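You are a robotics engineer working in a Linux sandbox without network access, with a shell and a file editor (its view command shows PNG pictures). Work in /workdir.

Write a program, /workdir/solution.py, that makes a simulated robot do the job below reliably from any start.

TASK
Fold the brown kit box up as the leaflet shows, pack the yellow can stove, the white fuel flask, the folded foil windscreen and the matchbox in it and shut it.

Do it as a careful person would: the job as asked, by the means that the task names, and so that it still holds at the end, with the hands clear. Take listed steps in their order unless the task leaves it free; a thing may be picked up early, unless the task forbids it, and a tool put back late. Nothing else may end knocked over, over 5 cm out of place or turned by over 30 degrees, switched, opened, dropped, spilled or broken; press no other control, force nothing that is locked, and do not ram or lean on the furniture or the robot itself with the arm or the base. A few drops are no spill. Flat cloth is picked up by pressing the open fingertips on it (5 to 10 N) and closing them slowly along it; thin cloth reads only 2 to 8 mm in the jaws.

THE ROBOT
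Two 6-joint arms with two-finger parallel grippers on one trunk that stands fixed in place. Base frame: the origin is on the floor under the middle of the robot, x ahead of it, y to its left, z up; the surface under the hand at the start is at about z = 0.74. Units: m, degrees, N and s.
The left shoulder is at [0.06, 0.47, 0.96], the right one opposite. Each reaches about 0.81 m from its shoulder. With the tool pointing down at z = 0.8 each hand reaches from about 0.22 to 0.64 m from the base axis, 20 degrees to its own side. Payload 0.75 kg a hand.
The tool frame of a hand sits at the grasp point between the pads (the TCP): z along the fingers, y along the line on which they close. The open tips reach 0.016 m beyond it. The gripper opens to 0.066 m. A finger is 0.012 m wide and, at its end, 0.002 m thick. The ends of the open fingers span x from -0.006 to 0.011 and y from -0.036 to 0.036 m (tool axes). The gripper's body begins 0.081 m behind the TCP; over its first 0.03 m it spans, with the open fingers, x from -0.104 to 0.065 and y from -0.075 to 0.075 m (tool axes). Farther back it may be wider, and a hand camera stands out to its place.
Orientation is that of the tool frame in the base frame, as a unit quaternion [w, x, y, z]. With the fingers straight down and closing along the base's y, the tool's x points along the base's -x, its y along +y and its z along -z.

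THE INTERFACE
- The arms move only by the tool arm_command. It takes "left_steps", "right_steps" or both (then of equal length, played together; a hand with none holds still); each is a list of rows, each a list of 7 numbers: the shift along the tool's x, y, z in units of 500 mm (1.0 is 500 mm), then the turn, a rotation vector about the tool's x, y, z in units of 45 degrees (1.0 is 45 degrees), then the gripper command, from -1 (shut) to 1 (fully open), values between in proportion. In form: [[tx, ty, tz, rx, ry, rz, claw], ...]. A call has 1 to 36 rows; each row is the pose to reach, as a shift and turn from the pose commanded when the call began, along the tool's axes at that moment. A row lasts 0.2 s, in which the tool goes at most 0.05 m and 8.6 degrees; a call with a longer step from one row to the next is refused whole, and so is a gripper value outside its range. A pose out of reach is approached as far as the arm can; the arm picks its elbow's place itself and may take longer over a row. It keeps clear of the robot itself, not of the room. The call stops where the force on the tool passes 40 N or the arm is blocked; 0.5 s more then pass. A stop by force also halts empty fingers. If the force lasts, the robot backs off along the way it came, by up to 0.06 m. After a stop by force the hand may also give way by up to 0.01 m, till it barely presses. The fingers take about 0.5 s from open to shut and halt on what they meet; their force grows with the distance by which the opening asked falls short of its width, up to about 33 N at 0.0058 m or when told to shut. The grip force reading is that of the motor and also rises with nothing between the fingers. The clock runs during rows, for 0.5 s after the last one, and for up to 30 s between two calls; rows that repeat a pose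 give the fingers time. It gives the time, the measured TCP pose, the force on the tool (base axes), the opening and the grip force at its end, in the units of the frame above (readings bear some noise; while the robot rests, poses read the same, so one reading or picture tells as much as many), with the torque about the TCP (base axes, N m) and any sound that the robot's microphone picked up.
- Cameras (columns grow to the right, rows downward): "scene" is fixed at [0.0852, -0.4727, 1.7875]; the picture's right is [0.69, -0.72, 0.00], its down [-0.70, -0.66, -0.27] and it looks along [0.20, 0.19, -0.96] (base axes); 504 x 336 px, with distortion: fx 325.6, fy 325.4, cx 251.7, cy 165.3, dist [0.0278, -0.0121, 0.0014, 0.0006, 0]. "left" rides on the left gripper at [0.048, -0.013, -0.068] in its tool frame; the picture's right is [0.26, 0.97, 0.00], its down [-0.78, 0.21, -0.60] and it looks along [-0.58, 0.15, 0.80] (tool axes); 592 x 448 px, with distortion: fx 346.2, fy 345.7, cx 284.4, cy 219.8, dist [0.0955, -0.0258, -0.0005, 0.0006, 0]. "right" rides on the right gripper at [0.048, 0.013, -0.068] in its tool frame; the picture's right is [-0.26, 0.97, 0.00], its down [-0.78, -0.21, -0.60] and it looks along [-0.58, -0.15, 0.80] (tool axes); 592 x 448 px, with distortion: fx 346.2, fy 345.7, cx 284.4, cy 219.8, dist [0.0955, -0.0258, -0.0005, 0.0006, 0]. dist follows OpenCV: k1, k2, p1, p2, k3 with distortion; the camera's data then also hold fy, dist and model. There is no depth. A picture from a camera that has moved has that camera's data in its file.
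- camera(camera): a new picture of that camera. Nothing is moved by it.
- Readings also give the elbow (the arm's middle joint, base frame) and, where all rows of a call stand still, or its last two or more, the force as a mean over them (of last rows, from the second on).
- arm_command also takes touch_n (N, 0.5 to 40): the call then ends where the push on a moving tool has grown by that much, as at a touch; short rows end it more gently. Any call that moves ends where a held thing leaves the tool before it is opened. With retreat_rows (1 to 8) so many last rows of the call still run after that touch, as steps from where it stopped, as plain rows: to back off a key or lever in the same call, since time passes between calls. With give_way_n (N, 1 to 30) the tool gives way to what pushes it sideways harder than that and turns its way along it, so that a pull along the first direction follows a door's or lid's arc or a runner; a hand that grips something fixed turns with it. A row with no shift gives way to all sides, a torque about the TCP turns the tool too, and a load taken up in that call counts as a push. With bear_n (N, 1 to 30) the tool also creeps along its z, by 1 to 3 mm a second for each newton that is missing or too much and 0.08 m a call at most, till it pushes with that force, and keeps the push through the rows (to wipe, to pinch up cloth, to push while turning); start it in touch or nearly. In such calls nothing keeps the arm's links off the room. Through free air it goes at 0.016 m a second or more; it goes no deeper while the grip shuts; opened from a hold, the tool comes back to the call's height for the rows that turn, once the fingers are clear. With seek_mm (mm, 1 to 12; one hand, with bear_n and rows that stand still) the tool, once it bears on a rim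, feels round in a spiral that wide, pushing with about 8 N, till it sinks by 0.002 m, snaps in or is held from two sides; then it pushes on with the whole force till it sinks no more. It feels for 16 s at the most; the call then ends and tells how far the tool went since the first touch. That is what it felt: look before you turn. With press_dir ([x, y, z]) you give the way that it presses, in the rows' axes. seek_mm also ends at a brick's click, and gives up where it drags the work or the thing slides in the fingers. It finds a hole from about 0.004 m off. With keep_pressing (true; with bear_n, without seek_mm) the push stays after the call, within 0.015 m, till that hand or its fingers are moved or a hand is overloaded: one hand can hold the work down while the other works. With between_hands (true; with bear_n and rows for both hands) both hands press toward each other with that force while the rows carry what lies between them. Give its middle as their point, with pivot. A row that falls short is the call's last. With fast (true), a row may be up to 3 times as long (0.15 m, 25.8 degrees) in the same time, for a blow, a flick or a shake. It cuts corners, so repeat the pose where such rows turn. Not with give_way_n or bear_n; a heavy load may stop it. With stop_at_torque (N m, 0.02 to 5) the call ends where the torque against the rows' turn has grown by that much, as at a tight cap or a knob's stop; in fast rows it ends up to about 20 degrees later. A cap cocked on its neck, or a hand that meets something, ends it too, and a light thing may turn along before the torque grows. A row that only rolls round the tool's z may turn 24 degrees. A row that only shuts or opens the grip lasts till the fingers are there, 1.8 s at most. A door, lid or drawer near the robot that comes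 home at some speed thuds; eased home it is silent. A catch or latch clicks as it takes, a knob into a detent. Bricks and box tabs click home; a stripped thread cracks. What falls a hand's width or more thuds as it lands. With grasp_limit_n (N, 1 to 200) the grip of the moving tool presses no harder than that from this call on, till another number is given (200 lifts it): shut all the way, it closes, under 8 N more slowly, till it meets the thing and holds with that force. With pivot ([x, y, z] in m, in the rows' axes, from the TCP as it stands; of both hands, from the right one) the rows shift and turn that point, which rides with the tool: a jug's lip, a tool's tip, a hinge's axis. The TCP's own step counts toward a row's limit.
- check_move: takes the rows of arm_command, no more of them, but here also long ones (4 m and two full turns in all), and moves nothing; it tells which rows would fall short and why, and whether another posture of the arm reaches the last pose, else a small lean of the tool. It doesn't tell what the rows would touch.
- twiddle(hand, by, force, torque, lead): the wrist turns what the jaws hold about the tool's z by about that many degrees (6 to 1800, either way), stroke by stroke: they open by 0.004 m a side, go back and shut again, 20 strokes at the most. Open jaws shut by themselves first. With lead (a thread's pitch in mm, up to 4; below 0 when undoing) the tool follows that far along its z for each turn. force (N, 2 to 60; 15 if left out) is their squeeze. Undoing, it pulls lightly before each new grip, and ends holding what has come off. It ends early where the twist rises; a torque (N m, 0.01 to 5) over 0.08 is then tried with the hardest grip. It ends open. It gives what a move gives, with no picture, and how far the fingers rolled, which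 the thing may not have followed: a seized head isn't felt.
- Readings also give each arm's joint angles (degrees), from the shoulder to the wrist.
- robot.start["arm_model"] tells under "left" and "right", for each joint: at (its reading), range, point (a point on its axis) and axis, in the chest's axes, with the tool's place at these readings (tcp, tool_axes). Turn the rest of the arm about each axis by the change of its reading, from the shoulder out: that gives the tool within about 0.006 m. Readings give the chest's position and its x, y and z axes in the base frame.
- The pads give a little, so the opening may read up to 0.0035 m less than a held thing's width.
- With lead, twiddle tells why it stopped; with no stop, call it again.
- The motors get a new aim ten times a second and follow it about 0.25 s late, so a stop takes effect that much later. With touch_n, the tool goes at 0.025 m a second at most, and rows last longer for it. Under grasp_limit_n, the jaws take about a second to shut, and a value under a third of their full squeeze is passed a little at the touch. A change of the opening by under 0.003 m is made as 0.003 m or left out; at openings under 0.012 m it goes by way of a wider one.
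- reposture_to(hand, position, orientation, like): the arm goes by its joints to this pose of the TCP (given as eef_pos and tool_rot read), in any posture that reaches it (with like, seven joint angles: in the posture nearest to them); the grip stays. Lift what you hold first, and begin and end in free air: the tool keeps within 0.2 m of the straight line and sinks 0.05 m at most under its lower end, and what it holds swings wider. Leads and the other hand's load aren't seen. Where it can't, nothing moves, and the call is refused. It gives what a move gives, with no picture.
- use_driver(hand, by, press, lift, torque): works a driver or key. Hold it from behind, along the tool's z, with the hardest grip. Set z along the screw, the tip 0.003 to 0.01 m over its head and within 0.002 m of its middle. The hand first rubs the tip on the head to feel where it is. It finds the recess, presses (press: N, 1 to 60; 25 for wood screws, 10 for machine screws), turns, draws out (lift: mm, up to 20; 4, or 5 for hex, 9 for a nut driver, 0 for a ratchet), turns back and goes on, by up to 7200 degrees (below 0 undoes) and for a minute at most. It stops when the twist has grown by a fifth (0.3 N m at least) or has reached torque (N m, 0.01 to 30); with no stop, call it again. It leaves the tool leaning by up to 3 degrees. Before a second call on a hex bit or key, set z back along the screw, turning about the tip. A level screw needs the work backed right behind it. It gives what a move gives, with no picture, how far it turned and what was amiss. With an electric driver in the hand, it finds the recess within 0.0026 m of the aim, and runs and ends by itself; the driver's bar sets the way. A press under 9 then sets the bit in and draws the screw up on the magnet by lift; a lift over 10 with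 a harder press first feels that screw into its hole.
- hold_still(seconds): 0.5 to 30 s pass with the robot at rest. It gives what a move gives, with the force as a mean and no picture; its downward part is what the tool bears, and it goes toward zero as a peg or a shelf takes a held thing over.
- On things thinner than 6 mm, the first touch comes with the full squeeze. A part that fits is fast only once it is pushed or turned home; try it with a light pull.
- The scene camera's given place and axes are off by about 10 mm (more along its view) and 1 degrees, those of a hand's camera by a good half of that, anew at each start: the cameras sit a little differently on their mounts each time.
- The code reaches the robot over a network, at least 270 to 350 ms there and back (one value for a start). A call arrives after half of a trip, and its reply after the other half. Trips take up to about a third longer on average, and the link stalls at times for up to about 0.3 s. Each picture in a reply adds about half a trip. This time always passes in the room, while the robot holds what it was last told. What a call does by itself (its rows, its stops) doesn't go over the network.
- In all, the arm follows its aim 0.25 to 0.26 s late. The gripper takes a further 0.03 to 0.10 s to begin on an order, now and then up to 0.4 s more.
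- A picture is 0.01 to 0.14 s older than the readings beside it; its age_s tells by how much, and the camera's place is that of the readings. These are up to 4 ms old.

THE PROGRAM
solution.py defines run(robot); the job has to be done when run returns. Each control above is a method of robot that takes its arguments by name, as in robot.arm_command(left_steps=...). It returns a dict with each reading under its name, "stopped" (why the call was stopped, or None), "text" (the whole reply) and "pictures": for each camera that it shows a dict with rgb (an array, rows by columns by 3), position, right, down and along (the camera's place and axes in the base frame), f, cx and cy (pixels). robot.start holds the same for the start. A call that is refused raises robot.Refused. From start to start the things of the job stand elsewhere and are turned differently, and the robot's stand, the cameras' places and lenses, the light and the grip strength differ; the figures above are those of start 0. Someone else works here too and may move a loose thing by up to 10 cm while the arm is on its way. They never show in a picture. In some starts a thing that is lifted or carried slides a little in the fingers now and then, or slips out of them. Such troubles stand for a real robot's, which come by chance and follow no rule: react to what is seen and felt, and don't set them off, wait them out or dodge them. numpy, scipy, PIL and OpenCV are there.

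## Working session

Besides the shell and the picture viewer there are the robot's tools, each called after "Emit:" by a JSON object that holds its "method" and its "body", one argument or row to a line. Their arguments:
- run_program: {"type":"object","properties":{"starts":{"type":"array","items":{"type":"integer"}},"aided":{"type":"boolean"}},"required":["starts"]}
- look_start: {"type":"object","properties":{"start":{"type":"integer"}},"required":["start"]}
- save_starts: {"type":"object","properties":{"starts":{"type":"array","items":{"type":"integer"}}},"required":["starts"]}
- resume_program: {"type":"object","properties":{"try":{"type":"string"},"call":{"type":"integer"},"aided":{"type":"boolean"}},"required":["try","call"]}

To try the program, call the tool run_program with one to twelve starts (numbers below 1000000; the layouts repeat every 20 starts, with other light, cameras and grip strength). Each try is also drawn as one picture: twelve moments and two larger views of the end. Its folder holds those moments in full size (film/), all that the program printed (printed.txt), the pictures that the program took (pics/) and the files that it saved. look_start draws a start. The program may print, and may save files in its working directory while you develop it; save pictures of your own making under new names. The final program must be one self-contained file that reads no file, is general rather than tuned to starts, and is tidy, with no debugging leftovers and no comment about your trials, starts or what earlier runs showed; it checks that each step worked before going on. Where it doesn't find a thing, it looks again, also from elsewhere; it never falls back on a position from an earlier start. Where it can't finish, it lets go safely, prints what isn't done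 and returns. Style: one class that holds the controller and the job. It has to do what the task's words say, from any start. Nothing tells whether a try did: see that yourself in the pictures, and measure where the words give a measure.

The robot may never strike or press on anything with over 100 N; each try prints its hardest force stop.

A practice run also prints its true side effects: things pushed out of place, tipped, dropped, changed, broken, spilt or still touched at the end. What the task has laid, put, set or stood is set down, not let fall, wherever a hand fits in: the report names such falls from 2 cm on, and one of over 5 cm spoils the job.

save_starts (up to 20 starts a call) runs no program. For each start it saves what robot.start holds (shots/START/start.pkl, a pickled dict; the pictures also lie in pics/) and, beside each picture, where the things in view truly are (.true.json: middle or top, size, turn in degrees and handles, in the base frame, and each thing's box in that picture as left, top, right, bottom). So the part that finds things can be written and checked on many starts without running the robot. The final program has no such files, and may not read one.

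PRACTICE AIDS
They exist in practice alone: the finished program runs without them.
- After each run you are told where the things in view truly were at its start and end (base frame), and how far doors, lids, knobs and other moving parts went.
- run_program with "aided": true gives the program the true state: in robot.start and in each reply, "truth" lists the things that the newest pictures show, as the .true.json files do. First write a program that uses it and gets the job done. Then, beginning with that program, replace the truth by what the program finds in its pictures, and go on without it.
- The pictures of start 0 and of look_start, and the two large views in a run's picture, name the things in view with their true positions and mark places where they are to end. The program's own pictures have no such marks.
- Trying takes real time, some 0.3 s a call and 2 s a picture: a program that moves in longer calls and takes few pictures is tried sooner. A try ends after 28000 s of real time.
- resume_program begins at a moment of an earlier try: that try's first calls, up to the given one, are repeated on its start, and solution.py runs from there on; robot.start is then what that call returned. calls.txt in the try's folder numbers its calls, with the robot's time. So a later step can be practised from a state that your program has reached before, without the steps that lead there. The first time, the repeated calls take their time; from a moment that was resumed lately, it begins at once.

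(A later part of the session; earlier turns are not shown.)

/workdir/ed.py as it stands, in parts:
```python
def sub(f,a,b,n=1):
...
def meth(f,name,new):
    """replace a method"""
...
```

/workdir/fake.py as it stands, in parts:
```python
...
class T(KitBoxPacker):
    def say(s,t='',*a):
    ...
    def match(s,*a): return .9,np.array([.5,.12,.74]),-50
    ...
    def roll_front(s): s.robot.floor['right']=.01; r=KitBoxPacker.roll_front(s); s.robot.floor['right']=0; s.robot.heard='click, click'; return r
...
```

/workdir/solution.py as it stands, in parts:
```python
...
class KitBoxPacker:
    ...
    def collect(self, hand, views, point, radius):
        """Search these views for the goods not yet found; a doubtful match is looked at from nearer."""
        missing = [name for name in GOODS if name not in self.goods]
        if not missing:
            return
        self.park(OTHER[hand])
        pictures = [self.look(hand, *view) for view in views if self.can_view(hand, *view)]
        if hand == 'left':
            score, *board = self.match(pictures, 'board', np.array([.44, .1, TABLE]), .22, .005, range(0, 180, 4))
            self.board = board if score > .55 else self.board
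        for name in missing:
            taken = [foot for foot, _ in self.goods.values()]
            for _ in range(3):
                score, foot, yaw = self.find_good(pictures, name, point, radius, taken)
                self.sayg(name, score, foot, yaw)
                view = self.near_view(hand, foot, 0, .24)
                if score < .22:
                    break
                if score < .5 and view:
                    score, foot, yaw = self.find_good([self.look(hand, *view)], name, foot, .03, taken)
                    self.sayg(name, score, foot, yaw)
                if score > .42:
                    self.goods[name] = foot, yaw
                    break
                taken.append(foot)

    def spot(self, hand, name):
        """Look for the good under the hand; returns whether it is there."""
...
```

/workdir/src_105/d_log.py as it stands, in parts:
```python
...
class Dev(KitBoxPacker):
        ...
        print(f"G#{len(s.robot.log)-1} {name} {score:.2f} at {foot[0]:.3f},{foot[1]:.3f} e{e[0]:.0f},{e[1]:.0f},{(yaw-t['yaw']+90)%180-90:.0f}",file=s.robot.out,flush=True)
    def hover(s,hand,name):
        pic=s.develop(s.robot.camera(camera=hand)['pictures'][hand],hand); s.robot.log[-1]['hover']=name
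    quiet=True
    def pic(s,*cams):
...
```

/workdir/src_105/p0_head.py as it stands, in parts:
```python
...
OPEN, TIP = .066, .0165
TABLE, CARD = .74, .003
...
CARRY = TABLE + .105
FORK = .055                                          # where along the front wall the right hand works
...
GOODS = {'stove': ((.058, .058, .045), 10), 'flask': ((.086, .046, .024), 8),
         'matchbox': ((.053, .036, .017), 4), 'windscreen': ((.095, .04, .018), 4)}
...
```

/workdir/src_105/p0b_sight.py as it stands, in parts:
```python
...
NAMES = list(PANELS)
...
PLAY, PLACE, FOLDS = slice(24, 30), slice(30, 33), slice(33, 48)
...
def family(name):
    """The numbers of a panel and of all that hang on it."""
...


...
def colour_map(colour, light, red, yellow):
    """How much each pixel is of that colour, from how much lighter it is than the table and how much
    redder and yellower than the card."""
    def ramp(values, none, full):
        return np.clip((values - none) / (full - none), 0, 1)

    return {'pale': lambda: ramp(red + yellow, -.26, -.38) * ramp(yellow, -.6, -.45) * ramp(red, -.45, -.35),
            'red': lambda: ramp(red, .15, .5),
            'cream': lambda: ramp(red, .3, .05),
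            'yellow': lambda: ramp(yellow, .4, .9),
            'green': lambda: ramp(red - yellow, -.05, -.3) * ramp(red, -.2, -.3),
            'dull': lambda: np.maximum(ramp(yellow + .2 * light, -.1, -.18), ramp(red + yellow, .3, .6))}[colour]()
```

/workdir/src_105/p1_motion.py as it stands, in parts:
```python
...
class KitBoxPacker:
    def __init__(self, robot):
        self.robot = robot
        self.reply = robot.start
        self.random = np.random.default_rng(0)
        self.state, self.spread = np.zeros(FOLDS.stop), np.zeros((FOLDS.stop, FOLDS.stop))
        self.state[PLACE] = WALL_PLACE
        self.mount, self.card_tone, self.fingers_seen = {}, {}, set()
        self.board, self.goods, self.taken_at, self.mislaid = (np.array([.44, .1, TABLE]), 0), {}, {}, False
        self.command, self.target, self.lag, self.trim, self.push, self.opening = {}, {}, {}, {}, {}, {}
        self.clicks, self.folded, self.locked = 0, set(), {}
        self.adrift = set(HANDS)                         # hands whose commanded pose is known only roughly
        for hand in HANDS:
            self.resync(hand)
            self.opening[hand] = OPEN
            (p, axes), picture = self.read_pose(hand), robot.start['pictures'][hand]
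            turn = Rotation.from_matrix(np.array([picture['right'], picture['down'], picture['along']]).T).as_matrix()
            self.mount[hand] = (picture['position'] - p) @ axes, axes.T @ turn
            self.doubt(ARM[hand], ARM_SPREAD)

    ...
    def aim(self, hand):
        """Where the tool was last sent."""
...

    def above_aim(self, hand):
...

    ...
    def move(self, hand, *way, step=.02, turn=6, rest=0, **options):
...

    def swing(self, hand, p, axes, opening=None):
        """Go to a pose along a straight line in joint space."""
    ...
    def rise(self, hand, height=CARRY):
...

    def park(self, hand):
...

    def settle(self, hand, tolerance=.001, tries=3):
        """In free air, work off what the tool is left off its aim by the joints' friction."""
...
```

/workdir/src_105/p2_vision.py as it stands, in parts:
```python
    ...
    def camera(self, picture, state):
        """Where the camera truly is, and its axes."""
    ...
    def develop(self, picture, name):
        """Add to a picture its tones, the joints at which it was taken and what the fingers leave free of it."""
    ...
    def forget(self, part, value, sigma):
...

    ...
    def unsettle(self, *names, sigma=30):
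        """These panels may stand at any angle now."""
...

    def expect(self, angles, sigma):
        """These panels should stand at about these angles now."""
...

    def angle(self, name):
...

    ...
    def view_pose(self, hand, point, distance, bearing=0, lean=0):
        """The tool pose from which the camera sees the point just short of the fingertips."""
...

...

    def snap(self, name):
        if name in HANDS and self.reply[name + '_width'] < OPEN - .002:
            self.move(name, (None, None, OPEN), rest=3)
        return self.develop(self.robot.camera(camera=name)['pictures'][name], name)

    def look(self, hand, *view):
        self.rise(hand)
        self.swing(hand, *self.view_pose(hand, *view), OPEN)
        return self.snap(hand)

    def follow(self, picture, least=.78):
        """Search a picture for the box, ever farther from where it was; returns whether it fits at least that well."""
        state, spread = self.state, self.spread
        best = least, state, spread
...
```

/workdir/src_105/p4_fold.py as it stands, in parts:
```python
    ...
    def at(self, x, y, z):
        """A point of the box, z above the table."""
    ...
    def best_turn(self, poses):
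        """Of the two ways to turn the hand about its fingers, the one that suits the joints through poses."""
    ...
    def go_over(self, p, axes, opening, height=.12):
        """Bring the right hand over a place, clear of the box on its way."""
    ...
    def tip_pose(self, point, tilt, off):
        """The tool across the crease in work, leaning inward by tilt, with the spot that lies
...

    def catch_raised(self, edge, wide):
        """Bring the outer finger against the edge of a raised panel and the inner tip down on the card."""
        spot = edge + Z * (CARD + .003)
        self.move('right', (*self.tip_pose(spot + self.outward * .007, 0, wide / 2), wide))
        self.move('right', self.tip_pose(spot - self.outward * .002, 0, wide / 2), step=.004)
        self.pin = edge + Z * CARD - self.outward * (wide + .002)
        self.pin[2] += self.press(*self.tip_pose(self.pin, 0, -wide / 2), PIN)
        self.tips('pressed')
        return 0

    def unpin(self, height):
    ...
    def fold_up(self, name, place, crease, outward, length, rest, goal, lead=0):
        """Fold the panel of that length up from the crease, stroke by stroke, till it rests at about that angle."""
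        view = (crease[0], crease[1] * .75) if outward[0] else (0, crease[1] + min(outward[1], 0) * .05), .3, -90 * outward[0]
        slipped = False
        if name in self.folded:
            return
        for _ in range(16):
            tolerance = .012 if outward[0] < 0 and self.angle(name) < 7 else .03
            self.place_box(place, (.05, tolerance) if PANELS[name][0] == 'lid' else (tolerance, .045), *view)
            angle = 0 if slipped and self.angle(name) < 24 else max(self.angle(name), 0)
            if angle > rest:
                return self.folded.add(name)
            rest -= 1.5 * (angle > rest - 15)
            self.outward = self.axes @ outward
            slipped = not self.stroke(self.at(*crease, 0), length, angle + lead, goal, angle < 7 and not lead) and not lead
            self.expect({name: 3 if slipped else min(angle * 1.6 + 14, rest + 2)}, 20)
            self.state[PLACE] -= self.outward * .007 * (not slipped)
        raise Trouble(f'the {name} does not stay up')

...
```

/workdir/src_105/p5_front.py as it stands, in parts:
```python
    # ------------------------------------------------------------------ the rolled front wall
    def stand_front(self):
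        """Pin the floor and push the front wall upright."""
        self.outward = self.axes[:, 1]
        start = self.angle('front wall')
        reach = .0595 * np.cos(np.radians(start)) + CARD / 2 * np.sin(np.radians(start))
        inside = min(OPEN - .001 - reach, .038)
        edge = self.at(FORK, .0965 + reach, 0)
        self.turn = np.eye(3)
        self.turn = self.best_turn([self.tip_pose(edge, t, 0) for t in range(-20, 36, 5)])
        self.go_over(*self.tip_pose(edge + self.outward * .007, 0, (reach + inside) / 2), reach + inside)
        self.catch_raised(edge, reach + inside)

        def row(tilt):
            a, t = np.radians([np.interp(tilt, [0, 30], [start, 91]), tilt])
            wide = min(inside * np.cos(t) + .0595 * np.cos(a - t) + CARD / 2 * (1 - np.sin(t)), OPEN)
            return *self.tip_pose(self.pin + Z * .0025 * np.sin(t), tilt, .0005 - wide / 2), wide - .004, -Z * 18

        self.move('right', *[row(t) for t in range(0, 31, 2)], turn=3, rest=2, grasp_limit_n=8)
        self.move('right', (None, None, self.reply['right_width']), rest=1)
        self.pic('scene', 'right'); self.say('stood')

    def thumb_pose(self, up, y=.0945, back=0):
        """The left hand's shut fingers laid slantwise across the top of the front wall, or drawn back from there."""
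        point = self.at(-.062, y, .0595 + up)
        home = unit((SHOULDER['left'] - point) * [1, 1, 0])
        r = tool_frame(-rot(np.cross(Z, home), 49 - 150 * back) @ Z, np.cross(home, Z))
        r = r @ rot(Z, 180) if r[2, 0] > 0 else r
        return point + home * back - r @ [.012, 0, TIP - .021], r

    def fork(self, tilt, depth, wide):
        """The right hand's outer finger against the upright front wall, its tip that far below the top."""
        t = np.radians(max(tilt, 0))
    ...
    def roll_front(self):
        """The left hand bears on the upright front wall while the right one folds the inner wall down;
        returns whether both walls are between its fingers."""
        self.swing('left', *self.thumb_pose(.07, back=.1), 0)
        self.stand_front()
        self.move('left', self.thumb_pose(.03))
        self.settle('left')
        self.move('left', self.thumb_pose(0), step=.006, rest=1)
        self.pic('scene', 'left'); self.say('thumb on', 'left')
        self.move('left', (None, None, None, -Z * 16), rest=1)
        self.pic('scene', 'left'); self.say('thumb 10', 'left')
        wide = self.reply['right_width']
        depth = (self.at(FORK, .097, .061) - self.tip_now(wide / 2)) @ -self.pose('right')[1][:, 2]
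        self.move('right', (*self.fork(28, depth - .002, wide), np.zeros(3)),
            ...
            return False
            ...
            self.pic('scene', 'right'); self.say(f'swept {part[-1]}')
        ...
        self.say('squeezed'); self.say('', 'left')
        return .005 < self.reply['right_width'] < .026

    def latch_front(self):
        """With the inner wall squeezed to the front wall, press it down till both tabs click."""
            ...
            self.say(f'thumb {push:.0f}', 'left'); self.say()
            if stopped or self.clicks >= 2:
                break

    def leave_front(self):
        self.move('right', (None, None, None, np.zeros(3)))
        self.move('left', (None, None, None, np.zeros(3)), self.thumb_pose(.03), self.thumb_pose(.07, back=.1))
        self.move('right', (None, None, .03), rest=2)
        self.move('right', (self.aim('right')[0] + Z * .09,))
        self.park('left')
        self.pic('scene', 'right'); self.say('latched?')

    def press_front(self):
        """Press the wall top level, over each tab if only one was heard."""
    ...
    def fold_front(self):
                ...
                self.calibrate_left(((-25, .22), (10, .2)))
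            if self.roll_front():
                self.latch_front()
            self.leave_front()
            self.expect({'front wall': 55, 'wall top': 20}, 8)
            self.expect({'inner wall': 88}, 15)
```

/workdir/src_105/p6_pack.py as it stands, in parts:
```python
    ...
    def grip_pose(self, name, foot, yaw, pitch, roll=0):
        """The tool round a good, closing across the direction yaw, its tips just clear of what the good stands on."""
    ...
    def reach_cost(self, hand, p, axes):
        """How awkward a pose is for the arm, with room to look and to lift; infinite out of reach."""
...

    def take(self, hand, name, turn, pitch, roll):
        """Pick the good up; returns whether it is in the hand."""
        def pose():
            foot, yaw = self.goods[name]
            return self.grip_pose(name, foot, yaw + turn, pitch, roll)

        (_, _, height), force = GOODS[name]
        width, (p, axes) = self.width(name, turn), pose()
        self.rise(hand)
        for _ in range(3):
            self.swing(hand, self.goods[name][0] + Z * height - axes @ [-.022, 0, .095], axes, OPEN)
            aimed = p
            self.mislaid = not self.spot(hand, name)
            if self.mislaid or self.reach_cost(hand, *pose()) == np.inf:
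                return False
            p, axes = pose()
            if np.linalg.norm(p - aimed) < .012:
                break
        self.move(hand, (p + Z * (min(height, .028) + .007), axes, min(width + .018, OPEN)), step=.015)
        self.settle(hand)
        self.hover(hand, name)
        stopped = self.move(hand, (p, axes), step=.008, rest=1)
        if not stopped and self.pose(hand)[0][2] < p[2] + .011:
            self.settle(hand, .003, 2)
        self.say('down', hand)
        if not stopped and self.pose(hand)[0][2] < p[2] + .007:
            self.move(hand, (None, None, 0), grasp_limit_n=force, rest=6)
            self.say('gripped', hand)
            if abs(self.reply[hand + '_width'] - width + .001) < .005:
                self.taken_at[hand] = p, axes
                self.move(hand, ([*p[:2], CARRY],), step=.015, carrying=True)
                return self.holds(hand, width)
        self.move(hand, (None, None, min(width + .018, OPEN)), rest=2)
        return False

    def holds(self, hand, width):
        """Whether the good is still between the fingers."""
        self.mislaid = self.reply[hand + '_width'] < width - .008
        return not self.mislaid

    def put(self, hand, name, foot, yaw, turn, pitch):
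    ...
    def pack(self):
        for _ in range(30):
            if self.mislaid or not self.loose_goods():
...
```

```bash
cd /workdir && cat > /tmp/e3.py <<'E'
from ed import *
sub('p0b',"ramp(yellow + .2 * light, -.1, -.18)","ramp(yellow + .2 * light, -.12, -.26)")
sub('p1',"(np.array([.44, .1, TABLE]), 0), {}, {}, False","None, {}, {}, False")
sub('p3',"""            score, *board = self.match(pictures, 'board', np.array([.44, .1, TABLE]), .22, .005, range(0, 180, 4))
            self.board = board if score > .55 else self.board""","""            score, *board = self.match(pictures, 'board', point, .24, .005, range(0, 180, 4))
            self.board = board if score > .55 or not self.board else self.board""")
meth('p2','snap','''
    def snap(self, name):
        return self.develop(self.robot.camera(camera=name)['pictures'][name], name)
''')
meth('p2','look','''
    def look(self, hand, *view):
        self.rise(hand)
        self.swing(hand, *self.view_pose(hand, *view), OPEN)
        if self.reply[hand + '_width'] < OPEN - .002:
            self.move(hand, (None, None, OPEN), rest=3)
        return self.snap(hand)
''')
meth('p6','take','''
    def take(self, hand, name, turn, pitch, roll):
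        """Pick the good up; returns whether it is in the hand."""
        def pose():
            foot, yaw = self.goods[name]
            return self.grip_pose(name, foot, yaw + turn, pitch, roll)

        def still_there(tolerance):
            aimed = pose()[0]
            self.mislaid = not self.spot(hand, name)
            return not self.mislaid and np.linalg.norm(pose()[0] - aimed) < tolerance

        (_, _, height), force = GOODS[name]
        width, axes = self.width(name, turn), pose()[1]
        wide = min(width + .018, OPEN)
        self.rise(hand)
        self.swing(hand, self.goods[name][0] + Z * height - axes @ [-.022, 0, .095], axes, OPEN)
        if not still_there(.012) or self.reach_cost(hand, *pose()) == np.inf:
            return False
        p, axes = pose()
        self.move(hand, (p + Z * (min(height, .028) + .007), axes, wide), step=.015)
        self.settle(hand)
        if not still_there(.005):
            return False
        trim = self.trim[hand].copy()
        if self.move(hand, (p,), step=.008, rest=1) or self.above_aim(hand) > .011:
            return False
        self.settle(hand, .003, 2)
        self.say('down', hand)
        if self.above_aim(hand) > .003:                  # the tips rest on what the good stands on
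            self.trim[hand] = trim
            self.move(hand, (p + Z * (self.above_aim(hand) + .001),), rest=1)
        self.move(hand, (None, None, 0), grasp_limit_n=force, rest=6)
        self.say('gripped', hand)
        if abs(self.reply[hand + '_width'] - width + .001) > .005:
            self.move(hand, (None, None, wide), rest=2)
            return False
        self.taken_at[hand] = p, axes
        self.move(hand, ([*p[:2], CARRY],), step=.015, carrying=True)
        return self.holds(hand, width)
''')
sub('p6',"for _ in range(30):","for _ in range(40):")
sub('p4','''    def catch_raised(self, edge, wide):''','''    def catch_raised(self, edge, wide, clear=.007):''')
sub('p4',"self.tip_pose(spot + self.outward * .007, 0, wide / 2)","self.tip_pose(spot + self.outward * clear, 0, wide / 2)")
sub('p4',"""            self.state[PLACE] -= self.outward * .007 * (not slipped)
""","""            self.unsettle(*[NAMES[i] for i in family(name)[1:]], sigma=8 if angle > 50 else 2)
            self.state[PLACE] -= self.outward * .007 * (not slipped)
""")
meth('p5','stand_front','''
    def stand_front(self):
        """Pin the floor and push the front wall upright; returns whether the pin held all the way."""
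        self.outward = self.axes[:, 1]
        start = self.angle('front wall')
        wall, top = np.radians([start, min(start + self.angle('wall top'), 90)])
        reach = .053 * np.cos(wall) + .0065 * np.cos(top) + CARD / 2 * np.sin(top)
        inside = min(OPEN - .001 - reach, .038)
        edge = self.at(FORK, .0965 + reach, 0)
        self.turn = np.eye(3)
        self.turn = self.best_turn([self.tip_pose(edge, t, 0) for t in range(-20, 36, 5)])
        self.go_over(*self.tip_pose(edge + self.outward * .006, 0, (reach + inside) / 2), reach + inside)
        self.settle('right', .003, 2)
        self.catch_raised(edge, reach + inside, .006)

        def row(tilt, squeeze=.004):
            a, t = np.radians([np.interp(tilt, [0, 30], [start, 91]), tilt])
            wide = min(inside * np.cos(t) + .0595 * np.cos(a - t) + CARD / 2 * (1 - np.sin(t)), OPEN)
            return *self.tip_pose(self.pin + Z * .0025 * np.sin(t), tilt, .0005 - wide / 2), wide - squeeze, -Z * 18

        if 'right' not in self.adrift:
            self.move('right', *map(row, range(0, 31, 2)), turn=3, rest=2, grasp_limit_n=8)
            self.say('stood')
            if 'right' not in self.adrift:
                self.move('right', row(30, 0), rest=2)
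                self.say('eased')
                return True
            self.move('right', *[row(tilt, 0) for tilt in range(30, -1, -3)], turn=4)
        self.unpin(.1)
        return False
''')
sub('p5',"""        self.stand_front()
""","""        if not self.stand_front():
            return False
""")
sub('p5',"        return .005 < self.reply['right_width'] < .026","        return .005 < self.reply['right_width'] < .026 and self.above_aim('left') > -.0075")
sub('p5',"            if stopped or self.clicks >= 2:","            if stopped or self.clicks >= 2 or self.above_aim('left') < -.01:")
meth('p5','leave_front','''
    def leave_front(self):
        self.move('right', (None, None, None, np.zeros(3)))
        self.move('left', (None, None, None, np.zeros(3)), (self.aim('left')[0] + Z * .033,), self.thumb_pose(.07, back=.1))
        self.move('right', (None, None, np.clip(self.reply['right_width'] + .02, .03, OPEN)), rest=2)
        self.rise('right', TABLE + .13)
        self.park('left')
        self.pic('scene', 'right'); self.say('latched?')
''')
sub('p5',"""            if self.roll_front():
                self.latch_front()
            self.leave_front()
            self.expect({'front wall': 55, 'wall top': 20}, 8)
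            self.expect({'inner wall': 88}, 15)
""","""            if self.roll_front():
                self.latch_front()
                self.expect({'wall top': 30, 'inner wall': 85}, 6)
            self.leave_front()
            self.expect({'front wall': 52}, 5)
            self.unsettle('wall top', 'inner wall', sigma=6)
            self.forget(PLACE, self.state[PLACE] - self.outward * .012 * (not self.clicks), [.004, .012, 2])
""")
sub('d_log',"""    def hover(s,hand,name):
        pic=s.develop(s.robot.camera(camera=hand)['pictures'][hand],hand); s.robot.log[-1]['hover']=name
""","")
E
PYTHONPATH=/workdir python3 /tmp/e3.py; python3 fake.py; sed -n 180,196p runs/105_start169/out.txt | cut -c1-140| sed 's/  */ /g'; for d in runs/105*; do echo; awk '/STEP close/{f=1} f' $d/out.txt | cut -c1-130 | sed 's/  */ /g; s/F\[[^]]*\]//'| awk '{printf "%s | ", $0}'; done
```

```text
STEP calibrate 0 0
STEP fold_sides 17 147
STEP fold_ears 228 1247
STEP fold_front 279 1674
STEP fold_lid_edges 474 2621
STEP pack 760 3926
Could not pack the goods: test
TROUBLE test 776 4025
STEP pack 785 4063
STEP close 937 4889
The box is folded, packed and shut.
980 5307
#564 swept 60 e[0 -1 7] F[-11 -9 17] w29.8/18 b[373 -277]-1 T=16 I=118 SL=84 
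#565 swept 90 e[2 -4 7] F[-12 -9 17] w23.5/18 b[375 -275]-1 TILT2 T=29 I=120 SR=86 SL=86 B=-2 
#566 squeezed e[2 1 3] F[-5 -5 8] w15.0/17 b[375 -274]-1 TILT4 T=42 I=124 SR=87 SL=87 
#566 e[2 3 -2] F[2 -6 14] w0.0/0 b[375 -274]-1 TILT4 
#567 thumb 25 e[1 6 0] F[-3 11 27] w0.0/0 b[375 -274]-1 TILT4 T=55 I=123 
#570 thumb 32 e[1 6 -1] F[-2 7 34] w0.2/1 b[374 -273]-1 TILT3 T=62 I=118 
#570 e[1 5 1] F[1 2 10] w8.6/14 b[374 -273]-1 TILT3 
#573 thumb 32 e[0 6 -2] F[-1 3 33] w0.2/0 b[373 -273]-1 TILT2 T=70 I=111 SR=88 SL=88 
#573 e[1 5 -0] F[2 2 15] w8.8/13 b[373 -273]-1 TILT2 
#576 thumb 33 e[-0 6 -3] F[2 -3 33] w0.2/0 b[372 -272]-1 TILT2 T=82 I=99 
#576 e[0 5 -1] F[-3 0 16] w9.0/13 b[372 -272]-1 TILT2 
#581 latched? e[-1 3 -4] F[2 1 -4] w29.8/0 b[372 -272]-1 T=80 
V#583 r .87 p-1,-8,1 e-1.4,-2.6,-0.2 
#588 pressed e[-1 -2 -0] F[-5 -2 28] w0.0/1 b[372 -272]-1 T=81 
#589 held e[-1 -2 -0] F[-3 -4 29] w0.0/1 b[372 -272]-1 
#590 off e[1 0 -5] F[-2 0 -5] w0.0/0 b[372 -272]-1 
#590 STEP fold_lid_edges e[1 0 -5] F[-2 0 -5] w0.0/0 b[372 -272]-1 

#1045 STEP close e[0 -0 -2]  w65.8/0 b[441 -387]4  | V#1047 r .86 .86 .86 p-0,-0,-0 e-0.4,-0.7,-0.2  | #1052 shifted e[-1 -1 -5]  w30.1/0 b[376 -284]0  | V#1054 r .86 .86 .86 p-6,4,-1 e-1.6,-2.3,-0.2  | #1062 holding e[-2 -3 6]  w1.8/33 b[375 -284]0  | V#1064 r .87 p-1,-2,-0 e-3.3,-1.6,0.1  | #1068 raised 40 e[-1 -1 -5]  w2.2/14 b[375 -283]0 L=14 fl=90  | #1069 raised 76 e[0 -0 -2]  w2.2/14 b[375 -283]0 eRB=87 fl=64  | #1070 raised 112 e[1 -2 -0]  w2.4/14 b[375 -283]0 eRB=90 L=18 fl=32  | #1074 released e[1 0 -1]  w30.2/0 b[375 -282]0 eRB=85 L=6 fl=73  | V#1076 r .88 p-3,-3,0 e-0.6,-1.4,-0.1 wR:78/90 | #1078 behind e[1 -2 -1]  w0.0/0 b[375 -283]0  | #1079 54 e[1 -2 -2]  w0.2/0 b[375 -283]0 eRB=90 L=52  | #1080 forked e[1 -2 -3]  w64.3/0 b[375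 -283]0  | #1081 tucked e[0 2 -1]  w33.3/0 b[375 -283]0 L=61 fl=103  | #1082 left off e[0 2 -1]  w33.3/0 b[375 -283]0 SL=89  | #1083 in e[-1 0 -2]  w21.3/4 b[374 -285]0 L=80 fl=126  | #1085 level e[-2 -0 -5]  w40.6/0 b[373 -288]0 L=85 fl=92  | #1086 down e[-1 2 -2]  w17.0/0 b[374 -293]0 L=92 fl=88  | #1088 off e[-1 1 -4]  w17.0/0 b[374 -293]0  | V#1090 r .84 .83 .82 p0,9,-0 e-0.3,1.2,0.3 L:96/92 | #1093 DONE e[-3 -0 -8]  w65.9/0 b[374 -293]0 F=90 T=80 I=99 SR=89 SL=89 eRF=90 eRB=90 B=88 L=92 wL=94 wR=90 fl=87  | 
#1253 STEP close e[0 -1 -3]  w65.9/0 b[431 -384]4  | V#1255 r .87 p2,1,-0 e1.3,0.5,-0.2  | #1260 shifted e[-1 -1 -5]  w30.1/0 b[372 -282]1 SL=90  | V#1262 r .87 p-1,7,-1 e1.1,0.9,0.5  | #1270 holding e[-1 -2 4]  w1.9/34 b[373 -282]1  | V#1272 r .89 p0,1,0 e1.5,0.9,0.3  | #1276 raised 40 e[-1 2 -4]  w2.2/15 b[374 -280]2 L=22 fl=90  | #1277 raised 76 e[0 -1 -4]  w2.2/13 b[375 -280]2 T=79 I=100 eRB=85 L=34 fl=60  | #1278 raised 112 e[-2 1 -2]  w2.2/13 b[376 -279]2 eRB=89 L=31 fl=28  | #1282 released e[1 2 -1]  w30.4/0 b[375 -279]2 eRB=84 L=14 fl=71  | V#1284 r .89 p-1,-2,-1 e1.8,0.5,0.3  | #1286 behind e[3 1 -2]  w0.6/0 b[375 -279]2 B=36  | #1287 54 e[-1 -3 -5]  w0.6/0 b[375 -279]2 eRB=90 L=53  | #1288 forked e[0 0 -2]  w64.0/0 b[375 -279]2  | #1289 tucked e[0 4 -1]  w31.4/1 b[375 -279]2 L=60 fl=106  | #1290 left off e[0 4 -1]  w31.4/1 b[375 -279]2 SL=89  | #1292 in e[1 0 -2]  w21.1/3 b[376 -282]2 L=83 fl=123  | #1295 level e[1 2 3]  w40.0/0 b[375 -287]3 L=84 fl=92  | #1297 down e[0 3 -0]  w17.3/0 b[375 -289]3 L=91 fl=88  | #1299 off e[1 -0 -2]  w17.3/0 b[375 -289]3  | V#1302 r .86 .85 .85 p2,10,-1 e2.2,0.2,-0.3 L:97/91 | #1305 DONE e[-2 -2 -0]  w65.9/0 b[375 -289]3 F=90 T=79 I=100 SR=89 SL=89 eRF=90 eRB=90 B=88 L=91 wL=94 wR=94 fl=88  | 
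#1043 STEP close e[-0 -1 -2]  w65.8/0 b[433 -379]3  | V#1045 r .87 p0,0,0 e-0.2,-0.1,0.2  | #1050 shifted e[-0 0 -5]  w30.1/0 b[369 -279]0 SL=90  | V#1052 r .88 p-1,5,-0 e1.1,0.5,-0.3  | #1059 holding e[-1 -2 2]  w1.8/27 b[370 -279]0  | V#1061 r .87 .86 .86 p0,0,-0 e-0.4,-0.9,-0.5  | #1065 raised 40 e[-1 -2 -3]  w2.3/12 b[370 -279]0 L=15 fl=95  | #1066 raised 76 e[-0 -3 -1]  w2.3/12 b[370 -279]0 eRB=87 L=17 fl=66  | #1067 raised 112 e[-1 -0 0]  w3.0/14 b[370 -279]0 eRB=89 L=24 fl=34  | #1071 released e[1 -0 -2]  w30.4/0 b[370 -279]0 eRB=85 L=9 fl=75  | V#1073 r .89 p-0,-1,-0 e1.2,0.2,-0.4  | #1075 behind e[-1 -0 -3]  w0.0/13 b[370 -279]0 B=37  | #1076 54 e[2 -1 -1]  w0.0/14 b[370 -279]0 eRB=90 L=53  | #1077 forked e[0 -1 -3]  w63.9/0 b[370 -279]0  | #1078 tucked e[-0 2 -0]  w32.9/0 b[370 -279]0 L=62 fl=106  | #1079 left off e[-0 2 -0]  w32.9/1 b[371 -279]-1  | #1081 in e[-0 1 -2]  w20.7/3 b[371 -280]-1 L=81 fl=132  | #1084 level e[-0 1 -4]  w39.8/0 b[370 -281]-1 L=85 fl=92  | #1087 down e[-1 -1 -3]  w15.6/0 b[370 -289]-1 L=93 fl=87  | #1089 off e[-2 -3 -3]  w15.6/0 b[370 -289]-1  | V#1092 r .80 .83 .82 p1,10,1 e0.8,-5.5,0.3 L:98/93 | #1095 DONE e[-4 -0 -6]  w66.0/0 b[370 -289]-1 F=90 T=86 I=94 SR=89 SL=89 eRF=90 eRB=90 B=88 L=93 wL=97 wR=94 fl=87  | 
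```

```bash
cd /workdir && wc -l src/*.py && cat mk.sh && cat e30.py
```

```text
   82 src/d_log.py
  121 src/p0_head.py
  184 src/p0b_sight.py
  211 src/p1_motion.py
  312 src/p2_vision.py
  106 src/p3_goods.py
  249 src/p4_fold.py
  138 src/p5_front.py
  172 src/p6_pack.py
  187 src/p7_lid.py
 1762 total
#!/bin/bash
cd /workdir; cat src/p[0-8]*.py src/d_log.py x_hg.py $1 > solution.py; python3 -c "import ast;ast.parse(open('solution.py').read())"
def job(c):
    c.tips=lambda t:None
    cal=c.calibrate
    def calibrate(): cal(); c.started=True
    c.calibrate=calibrate
    c.work(); c.wait(20); c.robot.camera(camera='scene'); c.robot.shown={}; c.say('DONE')
```

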